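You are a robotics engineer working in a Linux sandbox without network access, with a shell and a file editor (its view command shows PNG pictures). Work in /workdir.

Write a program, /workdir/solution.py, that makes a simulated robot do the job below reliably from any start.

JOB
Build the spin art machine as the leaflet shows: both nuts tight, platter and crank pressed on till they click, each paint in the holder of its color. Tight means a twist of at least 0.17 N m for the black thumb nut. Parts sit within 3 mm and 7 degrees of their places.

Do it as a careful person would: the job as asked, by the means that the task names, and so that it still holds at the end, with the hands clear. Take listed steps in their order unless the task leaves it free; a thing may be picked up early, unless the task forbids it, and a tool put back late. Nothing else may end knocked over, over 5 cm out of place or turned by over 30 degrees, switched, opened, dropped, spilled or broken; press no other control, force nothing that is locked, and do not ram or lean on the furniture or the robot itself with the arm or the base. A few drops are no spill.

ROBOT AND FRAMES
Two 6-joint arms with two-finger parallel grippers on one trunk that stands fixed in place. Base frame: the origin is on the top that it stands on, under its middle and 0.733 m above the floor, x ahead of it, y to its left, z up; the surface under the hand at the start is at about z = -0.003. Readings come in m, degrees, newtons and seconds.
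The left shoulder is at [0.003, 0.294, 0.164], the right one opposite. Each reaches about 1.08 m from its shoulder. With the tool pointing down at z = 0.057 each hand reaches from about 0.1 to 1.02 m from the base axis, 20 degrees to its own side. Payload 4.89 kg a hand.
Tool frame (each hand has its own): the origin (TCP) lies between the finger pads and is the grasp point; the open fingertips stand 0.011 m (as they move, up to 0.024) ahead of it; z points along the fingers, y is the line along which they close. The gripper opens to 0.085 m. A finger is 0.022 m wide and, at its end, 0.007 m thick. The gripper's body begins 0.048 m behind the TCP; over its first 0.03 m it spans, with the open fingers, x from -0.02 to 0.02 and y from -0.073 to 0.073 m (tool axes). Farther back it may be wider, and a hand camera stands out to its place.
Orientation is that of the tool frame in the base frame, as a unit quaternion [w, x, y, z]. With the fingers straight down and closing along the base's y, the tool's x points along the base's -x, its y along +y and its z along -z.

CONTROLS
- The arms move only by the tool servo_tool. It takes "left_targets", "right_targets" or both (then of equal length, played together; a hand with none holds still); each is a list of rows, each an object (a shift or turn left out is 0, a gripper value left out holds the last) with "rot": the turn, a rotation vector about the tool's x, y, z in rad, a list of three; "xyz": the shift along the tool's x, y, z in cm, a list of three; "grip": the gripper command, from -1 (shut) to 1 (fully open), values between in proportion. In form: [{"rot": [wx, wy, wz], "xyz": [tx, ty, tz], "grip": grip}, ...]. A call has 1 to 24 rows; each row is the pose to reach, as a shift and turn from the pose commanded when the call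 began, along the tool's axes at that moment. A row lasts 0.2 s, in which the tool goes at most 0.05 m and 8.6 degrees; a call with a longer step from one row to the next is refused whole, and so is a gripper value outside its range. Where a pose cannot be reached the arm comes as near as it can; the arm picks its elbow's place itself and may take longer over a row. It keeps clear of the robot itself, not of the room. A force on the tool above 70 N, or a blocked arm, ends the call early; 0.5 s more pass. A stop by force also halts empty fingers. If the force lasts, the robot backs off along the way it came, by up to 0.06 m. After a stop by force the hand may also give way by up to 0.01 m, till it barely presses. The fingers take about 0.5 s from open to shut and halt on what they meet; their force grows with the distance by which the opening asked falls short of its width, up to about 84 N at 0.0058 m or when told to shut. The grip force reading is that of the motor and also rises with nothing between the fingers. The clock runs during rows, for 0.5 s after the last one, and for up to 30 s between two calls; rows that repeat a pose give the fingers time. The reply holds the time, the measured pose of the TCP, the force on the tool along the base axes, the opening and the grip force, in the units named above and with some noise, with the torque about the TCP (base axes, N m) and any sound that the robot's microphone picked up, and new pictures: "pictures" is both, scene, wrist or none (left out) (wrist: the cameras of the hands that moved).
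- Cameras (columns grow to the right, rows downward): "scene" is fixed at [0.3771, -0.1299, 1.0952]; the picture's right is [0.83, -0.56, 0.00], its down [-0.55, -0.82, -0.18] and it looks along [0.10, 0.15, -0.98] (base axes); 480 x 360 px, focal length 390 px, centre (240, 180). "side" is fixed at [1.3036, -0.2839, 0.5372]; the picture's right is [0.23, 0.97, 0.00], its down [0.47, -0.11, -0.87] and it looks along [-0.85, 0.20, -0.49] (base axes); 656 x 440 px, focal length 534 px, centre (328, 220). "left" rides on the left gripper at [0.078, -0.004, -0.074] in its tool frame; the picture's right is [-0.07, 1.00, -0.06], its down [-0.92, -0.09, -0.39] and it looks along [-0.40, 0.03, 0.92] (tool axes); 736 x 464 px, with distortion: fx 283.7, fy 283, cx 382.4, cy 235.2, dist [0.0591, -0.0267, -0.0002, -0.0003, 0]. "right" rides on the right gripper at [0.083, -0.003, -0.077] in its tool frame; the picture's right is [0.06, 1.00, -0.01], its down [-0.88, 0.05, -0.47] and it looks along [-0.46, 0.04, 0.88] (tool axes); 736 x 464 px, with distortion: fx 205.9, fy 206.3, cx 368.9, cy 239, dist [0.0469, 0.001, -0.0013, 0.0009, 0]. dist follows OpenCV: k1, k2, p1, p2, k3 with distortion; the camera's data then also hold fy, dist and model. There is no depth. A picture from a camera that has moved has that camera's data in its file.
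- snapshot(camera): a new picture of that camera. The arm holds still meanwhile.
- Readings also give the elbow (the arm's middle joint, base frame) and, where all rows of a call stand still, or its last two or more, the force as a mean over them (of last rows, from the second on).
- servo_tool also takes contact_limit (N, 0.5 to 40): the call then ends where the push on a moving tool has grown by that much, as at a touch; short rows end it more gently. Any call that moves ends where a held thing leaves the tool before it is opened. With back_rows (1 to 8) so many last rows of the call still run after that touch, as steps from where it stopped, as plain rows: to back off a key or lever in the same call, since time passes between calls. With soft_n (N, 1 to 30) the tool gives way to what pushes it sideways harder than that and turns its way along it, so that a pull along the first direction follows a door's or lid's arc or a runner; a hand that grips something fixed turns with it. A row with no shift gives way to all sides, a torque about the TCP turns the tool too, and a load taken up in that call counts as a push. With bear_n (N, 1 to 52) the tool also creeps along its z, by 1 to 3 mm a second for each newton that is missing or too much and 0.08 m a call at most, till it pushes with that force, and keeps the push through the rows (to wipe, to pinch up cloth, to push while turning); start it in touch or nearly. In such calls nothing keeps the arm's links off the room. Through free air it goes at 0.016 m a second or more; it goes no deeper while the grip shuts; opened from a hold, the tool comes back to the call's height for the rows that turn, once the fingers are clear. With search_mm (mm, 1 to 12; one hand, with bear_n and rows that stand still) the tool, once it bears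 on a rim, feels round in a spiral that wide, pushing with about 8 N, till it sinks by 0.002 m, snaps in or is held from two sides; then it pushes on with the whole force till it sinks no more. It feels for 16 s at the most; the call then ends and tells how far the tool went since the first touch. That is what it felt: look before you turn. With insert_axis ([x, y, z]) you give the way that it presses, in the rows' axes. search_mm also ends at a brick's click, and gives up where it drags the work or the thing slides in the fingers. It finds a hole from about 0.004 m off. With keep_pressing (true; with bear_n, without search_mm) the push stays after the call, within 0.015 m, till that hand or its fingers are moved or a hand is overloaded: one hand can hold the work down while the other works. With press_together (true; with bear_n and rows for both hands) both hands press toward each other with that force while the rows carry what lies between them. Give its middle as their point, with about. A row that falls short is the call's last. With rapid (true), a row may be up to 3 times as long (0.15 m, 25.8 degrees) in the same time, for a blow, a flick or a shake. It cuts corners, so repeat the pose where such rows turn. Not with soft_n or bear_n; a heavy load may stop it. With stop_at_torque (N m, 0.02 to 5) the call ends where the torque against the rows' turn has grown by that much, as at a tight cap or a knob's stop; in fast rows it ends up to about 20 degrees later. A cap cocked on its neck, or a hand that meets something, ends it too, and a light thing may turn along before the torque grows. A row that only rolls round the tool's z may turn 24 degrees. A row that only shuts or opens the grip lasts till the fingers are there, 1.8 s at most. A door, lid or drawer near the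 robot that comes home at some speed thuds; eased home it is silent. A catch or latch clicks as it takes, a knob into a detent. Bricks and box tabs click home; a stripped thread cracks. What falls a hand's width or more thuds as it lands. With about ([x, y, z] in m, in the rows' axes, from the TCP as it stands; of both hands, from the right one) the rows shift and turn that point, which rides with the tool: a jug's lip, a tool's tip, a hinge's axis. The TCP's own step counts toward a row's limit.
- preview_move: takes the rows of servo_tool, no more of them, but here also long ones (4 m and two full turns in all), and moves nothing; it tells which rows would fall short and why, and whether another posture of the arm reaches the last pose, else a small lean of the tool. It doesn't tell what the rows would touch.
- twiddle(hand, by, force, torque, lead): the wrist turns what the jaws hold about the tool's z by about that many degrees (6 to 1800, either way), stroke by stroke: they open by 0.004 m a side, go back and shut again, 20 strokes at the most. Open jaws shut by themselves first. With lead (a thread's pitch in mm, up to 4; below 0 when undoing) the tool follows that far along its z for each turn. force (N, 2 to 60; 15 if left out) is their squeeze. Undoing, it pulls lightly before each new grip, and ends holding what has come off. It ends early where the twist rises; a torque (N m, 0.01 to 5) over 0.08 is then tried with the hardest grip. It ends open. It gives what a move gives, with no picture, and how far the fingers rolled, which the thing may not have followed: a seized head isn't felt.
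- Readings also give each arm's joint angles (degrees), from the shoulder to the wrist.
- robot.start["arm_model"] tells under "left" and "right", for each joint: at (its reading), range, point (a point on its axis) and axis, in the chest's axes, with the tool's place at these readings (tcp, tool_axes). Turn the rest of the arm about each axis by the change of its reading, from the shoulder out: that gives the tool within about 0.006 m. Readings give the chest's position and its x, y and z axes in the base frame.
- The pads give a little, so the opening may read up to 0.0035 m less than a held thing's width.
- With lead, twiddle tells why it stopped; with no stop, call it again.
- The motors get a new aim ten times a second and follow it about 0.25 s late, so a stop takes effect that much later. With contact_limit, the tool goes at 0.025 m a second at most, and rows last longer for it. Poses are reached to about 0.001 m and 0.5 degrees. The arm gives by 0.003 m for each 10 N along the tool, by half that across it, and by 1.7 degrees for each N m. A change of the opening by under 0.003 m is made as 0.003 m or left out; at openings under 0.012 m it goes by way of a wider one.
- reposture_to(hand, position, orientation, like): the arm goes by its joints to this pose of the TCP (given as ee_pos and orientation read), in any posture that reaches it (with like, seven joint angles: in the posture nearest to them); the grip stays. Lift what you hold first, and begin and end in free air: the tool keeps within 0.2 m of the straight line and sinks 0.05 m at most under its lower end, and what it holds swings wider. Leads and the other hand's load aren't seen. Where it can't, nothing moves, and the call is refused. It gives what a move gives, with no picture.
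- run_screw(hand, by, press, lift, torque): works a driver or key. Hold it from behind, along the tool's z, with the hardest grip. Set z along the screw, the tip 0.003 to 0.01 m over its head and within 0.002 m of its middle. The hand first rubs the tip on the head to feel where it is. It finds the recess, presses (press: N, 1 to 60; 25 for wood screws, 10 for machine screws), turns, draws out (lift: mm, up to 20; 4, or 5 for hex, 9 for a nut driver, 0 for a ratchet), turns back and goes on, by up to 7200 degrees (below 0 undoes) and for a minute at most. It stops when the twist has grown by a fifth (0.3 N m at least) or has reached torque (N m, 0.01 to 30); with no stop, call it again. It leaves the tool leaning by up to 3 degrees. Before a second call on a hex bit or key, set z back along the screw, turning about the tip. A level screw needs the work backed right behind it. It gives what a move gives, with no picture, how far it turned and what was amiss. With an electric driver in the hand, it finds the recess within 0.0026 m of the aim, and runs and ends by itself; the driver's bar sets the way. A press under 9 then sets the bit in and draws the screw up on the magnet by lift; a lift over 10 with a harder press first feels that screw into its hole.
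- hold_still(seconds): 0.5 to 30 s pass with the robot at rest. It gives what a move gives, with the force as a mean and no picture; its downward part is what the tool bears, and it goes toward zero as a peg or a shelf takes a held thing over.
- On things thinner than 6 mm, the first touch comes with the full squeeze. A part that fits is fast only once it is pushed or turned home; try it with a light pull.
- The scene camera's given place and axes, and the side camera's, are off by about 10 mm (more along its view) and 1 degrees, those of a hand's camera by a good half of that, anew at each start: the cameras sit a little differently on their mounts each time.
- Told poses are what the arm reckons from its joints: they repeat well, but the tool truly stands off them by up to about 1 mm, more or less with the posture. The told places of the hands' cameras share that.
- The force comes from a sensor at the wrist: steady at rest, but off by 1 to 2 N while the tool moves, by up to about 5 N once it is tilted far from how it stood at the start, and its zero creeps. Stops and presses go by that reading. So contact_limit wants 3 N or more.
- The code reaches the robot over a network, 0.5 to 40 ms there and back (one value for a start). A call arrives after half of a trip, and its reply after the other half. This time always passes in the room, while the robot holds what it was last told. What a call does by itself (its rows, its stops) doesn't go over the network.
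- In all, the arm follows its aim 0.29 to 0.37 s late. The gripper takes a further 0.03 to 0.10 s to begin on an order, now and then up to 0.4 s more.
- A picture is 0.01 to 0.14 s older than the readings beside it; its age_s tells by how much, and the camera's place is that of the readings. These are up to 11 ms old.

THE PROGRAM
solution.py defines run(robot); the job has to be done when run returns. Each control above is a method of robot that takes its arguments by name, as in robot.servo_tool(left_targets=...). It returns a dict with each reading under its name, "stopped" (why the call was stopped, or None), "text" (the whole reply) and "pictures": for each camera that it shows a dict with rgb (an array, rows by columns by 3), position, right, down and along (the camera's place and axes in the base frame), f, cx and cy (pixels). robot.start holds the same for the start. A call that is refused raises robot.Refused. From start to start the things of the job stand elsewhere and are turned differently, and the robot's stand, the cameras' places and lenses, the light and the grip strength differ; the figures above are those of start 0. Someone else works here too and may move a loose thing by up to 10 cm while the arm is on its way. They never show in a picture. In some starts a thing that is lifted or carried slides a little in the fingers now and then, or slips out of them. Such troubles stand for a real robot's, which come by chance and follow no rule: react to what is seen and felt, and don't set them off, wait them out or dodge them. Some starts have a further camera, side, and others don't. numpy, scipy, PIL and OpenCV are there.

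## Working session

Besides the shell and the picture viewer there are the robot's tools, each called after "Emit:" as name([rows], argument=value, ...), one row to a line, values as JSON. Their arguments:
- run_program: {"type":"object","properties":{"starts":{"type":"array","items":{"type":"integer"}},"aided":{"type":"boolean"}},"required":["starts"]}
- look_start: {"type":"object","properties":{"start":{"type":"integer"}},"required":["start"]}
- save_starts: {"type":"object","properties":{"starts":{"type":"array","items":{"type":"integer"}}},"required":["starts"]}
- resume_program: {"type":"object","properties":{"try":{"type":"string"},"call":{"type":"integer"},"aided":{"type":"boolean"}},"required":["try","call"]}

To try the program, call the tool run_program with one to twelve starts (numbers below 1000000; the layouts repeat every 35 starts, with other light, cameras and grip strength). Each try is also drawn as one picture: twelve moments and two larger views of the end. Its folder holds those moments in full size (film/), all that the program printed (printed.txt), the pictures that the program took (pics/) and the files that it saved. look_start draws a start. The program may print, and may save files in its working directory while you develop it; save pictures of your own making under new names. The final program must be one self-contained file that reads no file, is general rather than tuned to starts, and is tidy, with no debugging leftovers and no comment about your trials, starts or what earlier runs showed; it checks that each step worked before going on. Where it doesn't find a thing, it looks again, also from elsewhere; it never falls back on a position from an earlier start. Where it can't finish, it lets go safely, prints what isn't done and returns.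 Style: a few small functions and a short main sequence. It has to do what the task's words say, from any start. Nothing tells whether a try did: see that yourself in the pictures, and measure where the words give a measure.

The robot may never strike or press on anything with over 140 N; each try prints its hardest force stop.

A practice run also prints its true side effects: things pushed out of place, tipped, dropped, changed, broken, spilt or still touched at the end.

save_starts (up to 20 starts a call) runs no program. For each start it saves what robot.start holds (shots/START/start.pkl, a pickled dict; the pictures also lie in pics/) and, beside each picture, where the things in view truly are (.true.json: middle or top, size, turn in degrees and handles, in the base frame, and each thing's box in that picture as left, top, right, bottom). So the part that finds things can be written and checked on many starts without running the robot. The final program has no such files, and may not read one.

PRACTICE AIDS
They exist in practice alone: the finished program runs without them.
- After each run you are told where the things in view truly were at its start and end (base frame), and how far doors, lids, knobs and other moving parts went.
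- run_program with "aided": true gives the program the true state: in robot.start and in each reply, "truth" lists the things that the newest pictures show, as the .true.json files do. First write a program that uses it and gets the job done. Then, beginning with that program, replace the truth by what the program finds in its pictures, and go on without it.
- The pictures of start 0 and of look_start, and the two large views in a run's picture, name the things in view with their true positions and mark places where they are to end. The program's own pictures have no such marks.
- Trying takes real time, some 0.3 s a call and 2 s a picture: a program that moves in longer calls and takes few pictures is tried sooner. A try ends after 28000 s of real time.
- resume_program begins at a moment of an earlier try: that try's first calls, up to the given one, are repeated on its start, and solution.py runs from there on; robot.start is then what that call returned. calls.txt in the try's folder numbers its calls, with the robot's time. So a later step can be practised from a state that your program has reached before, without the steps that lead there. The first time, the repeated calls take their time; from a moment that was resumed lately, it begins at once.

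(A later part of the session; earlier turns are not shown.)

View /tmp/s264_0.png

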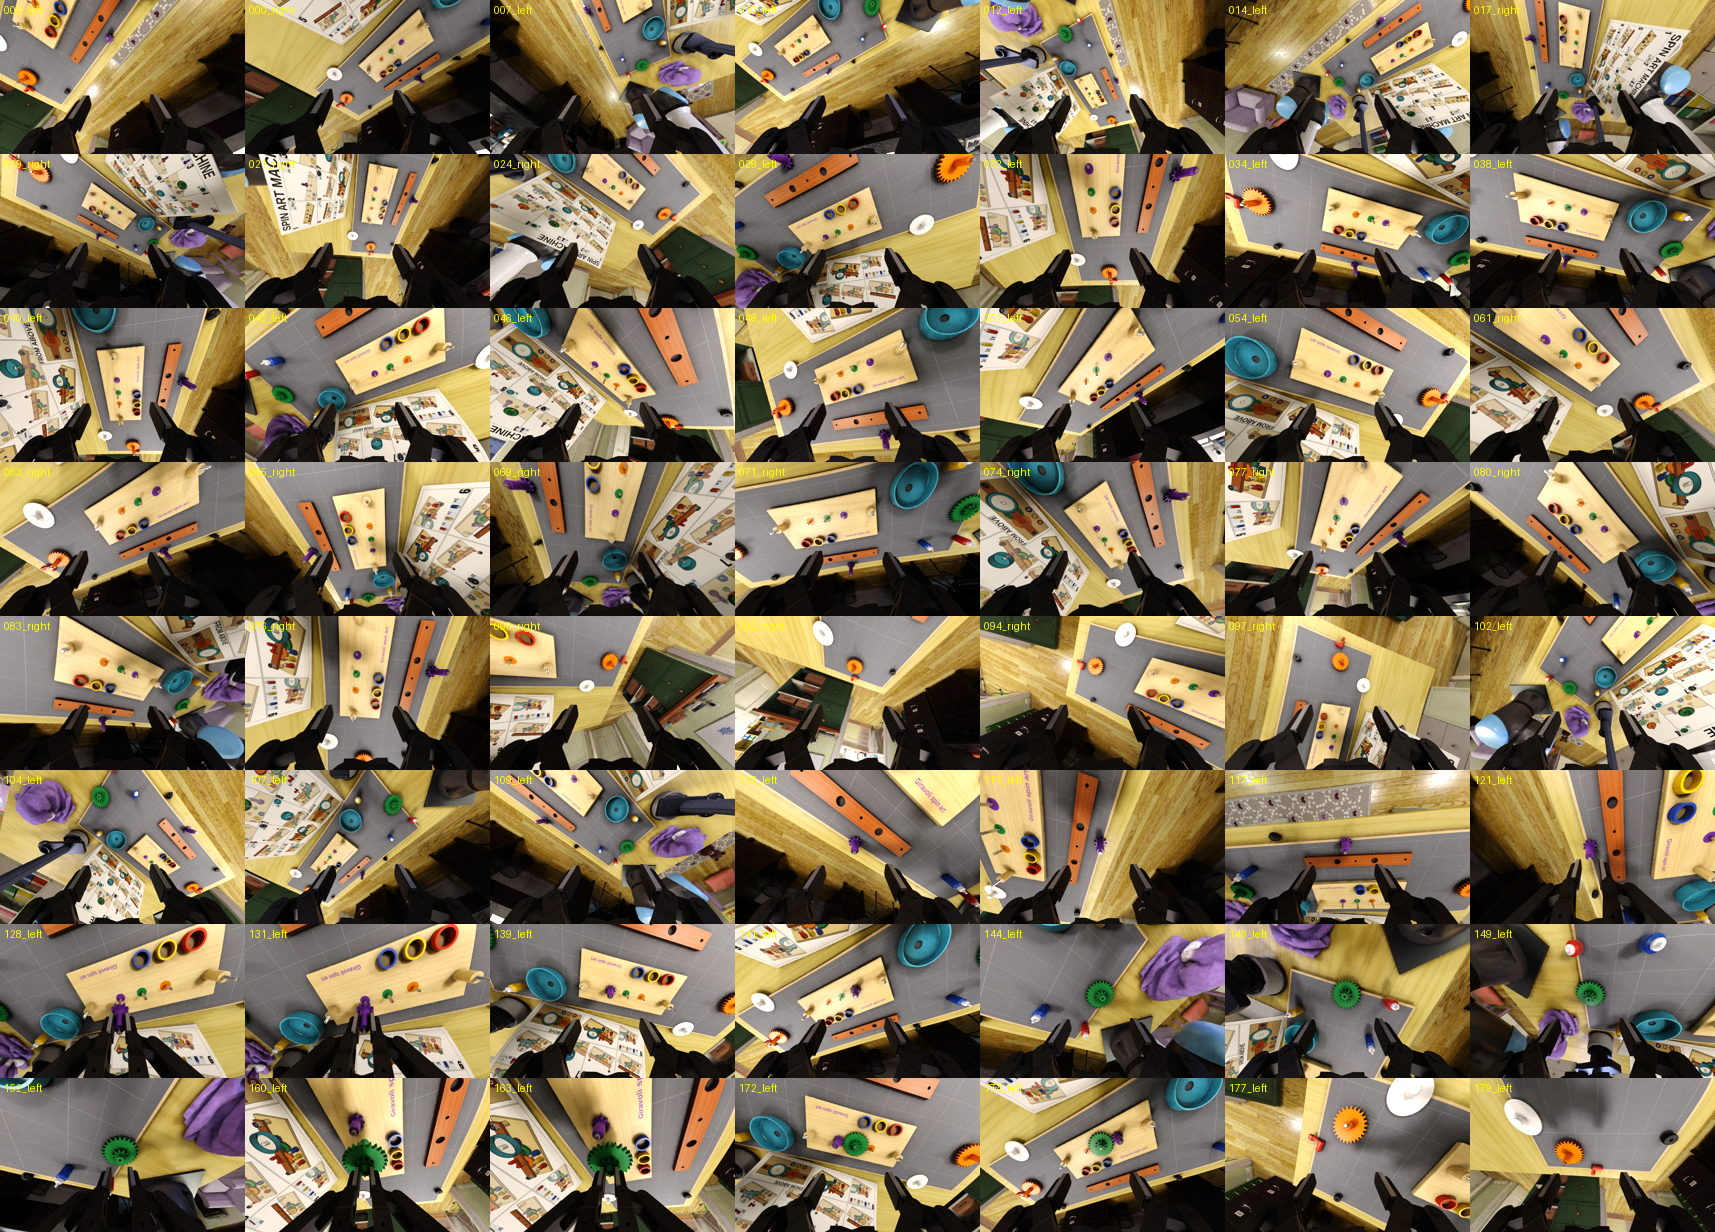

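View /tmp/s264_1.png

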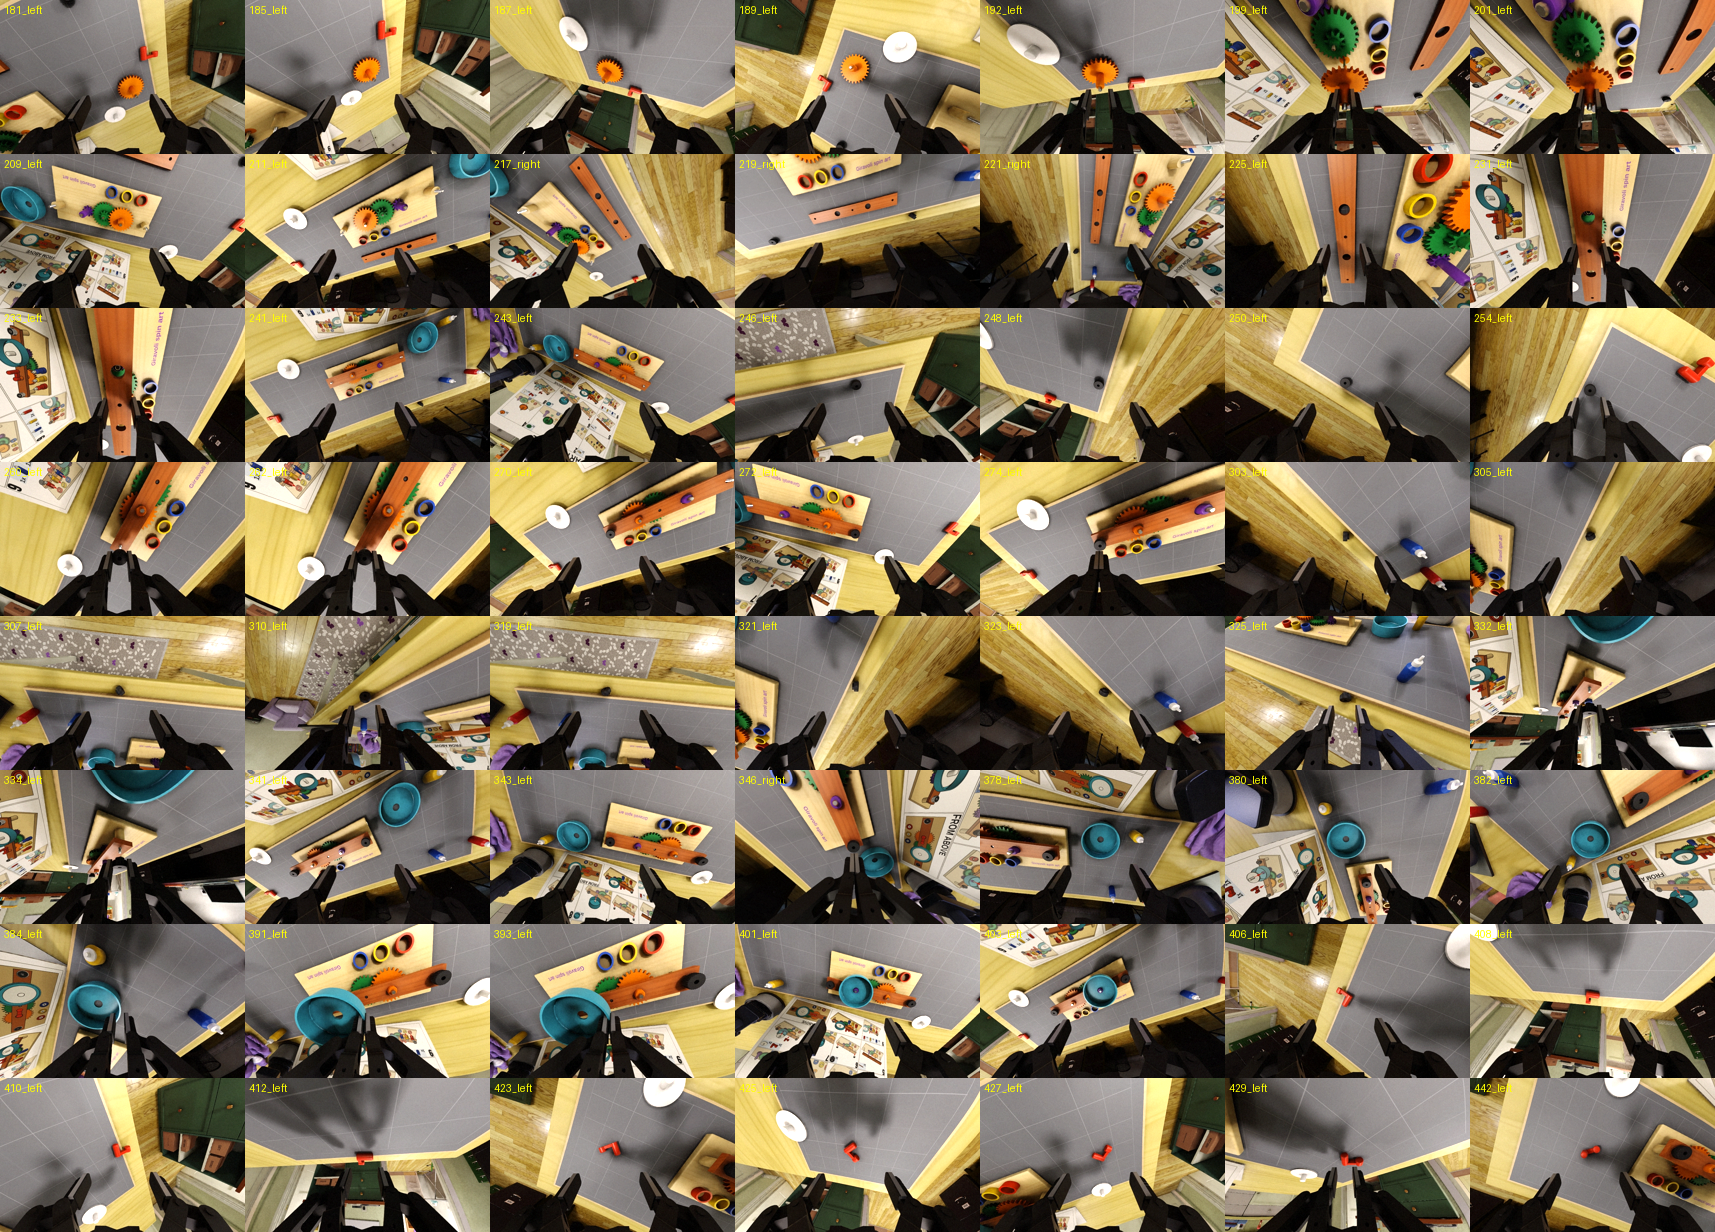

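View /tmp/s264_2.png

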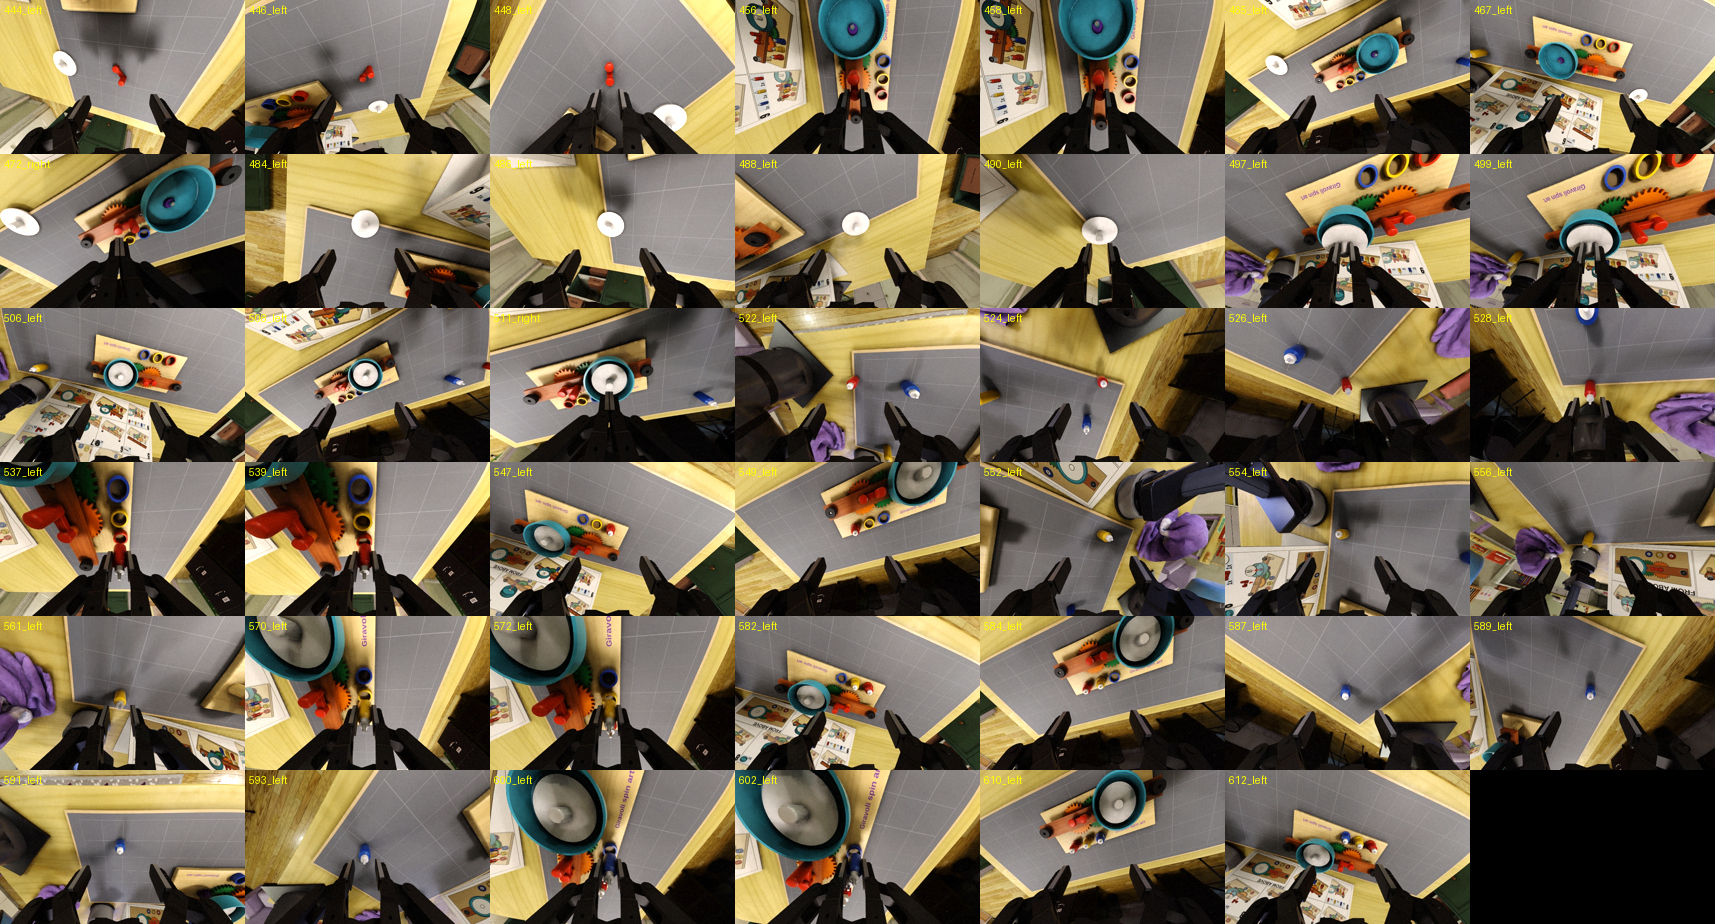

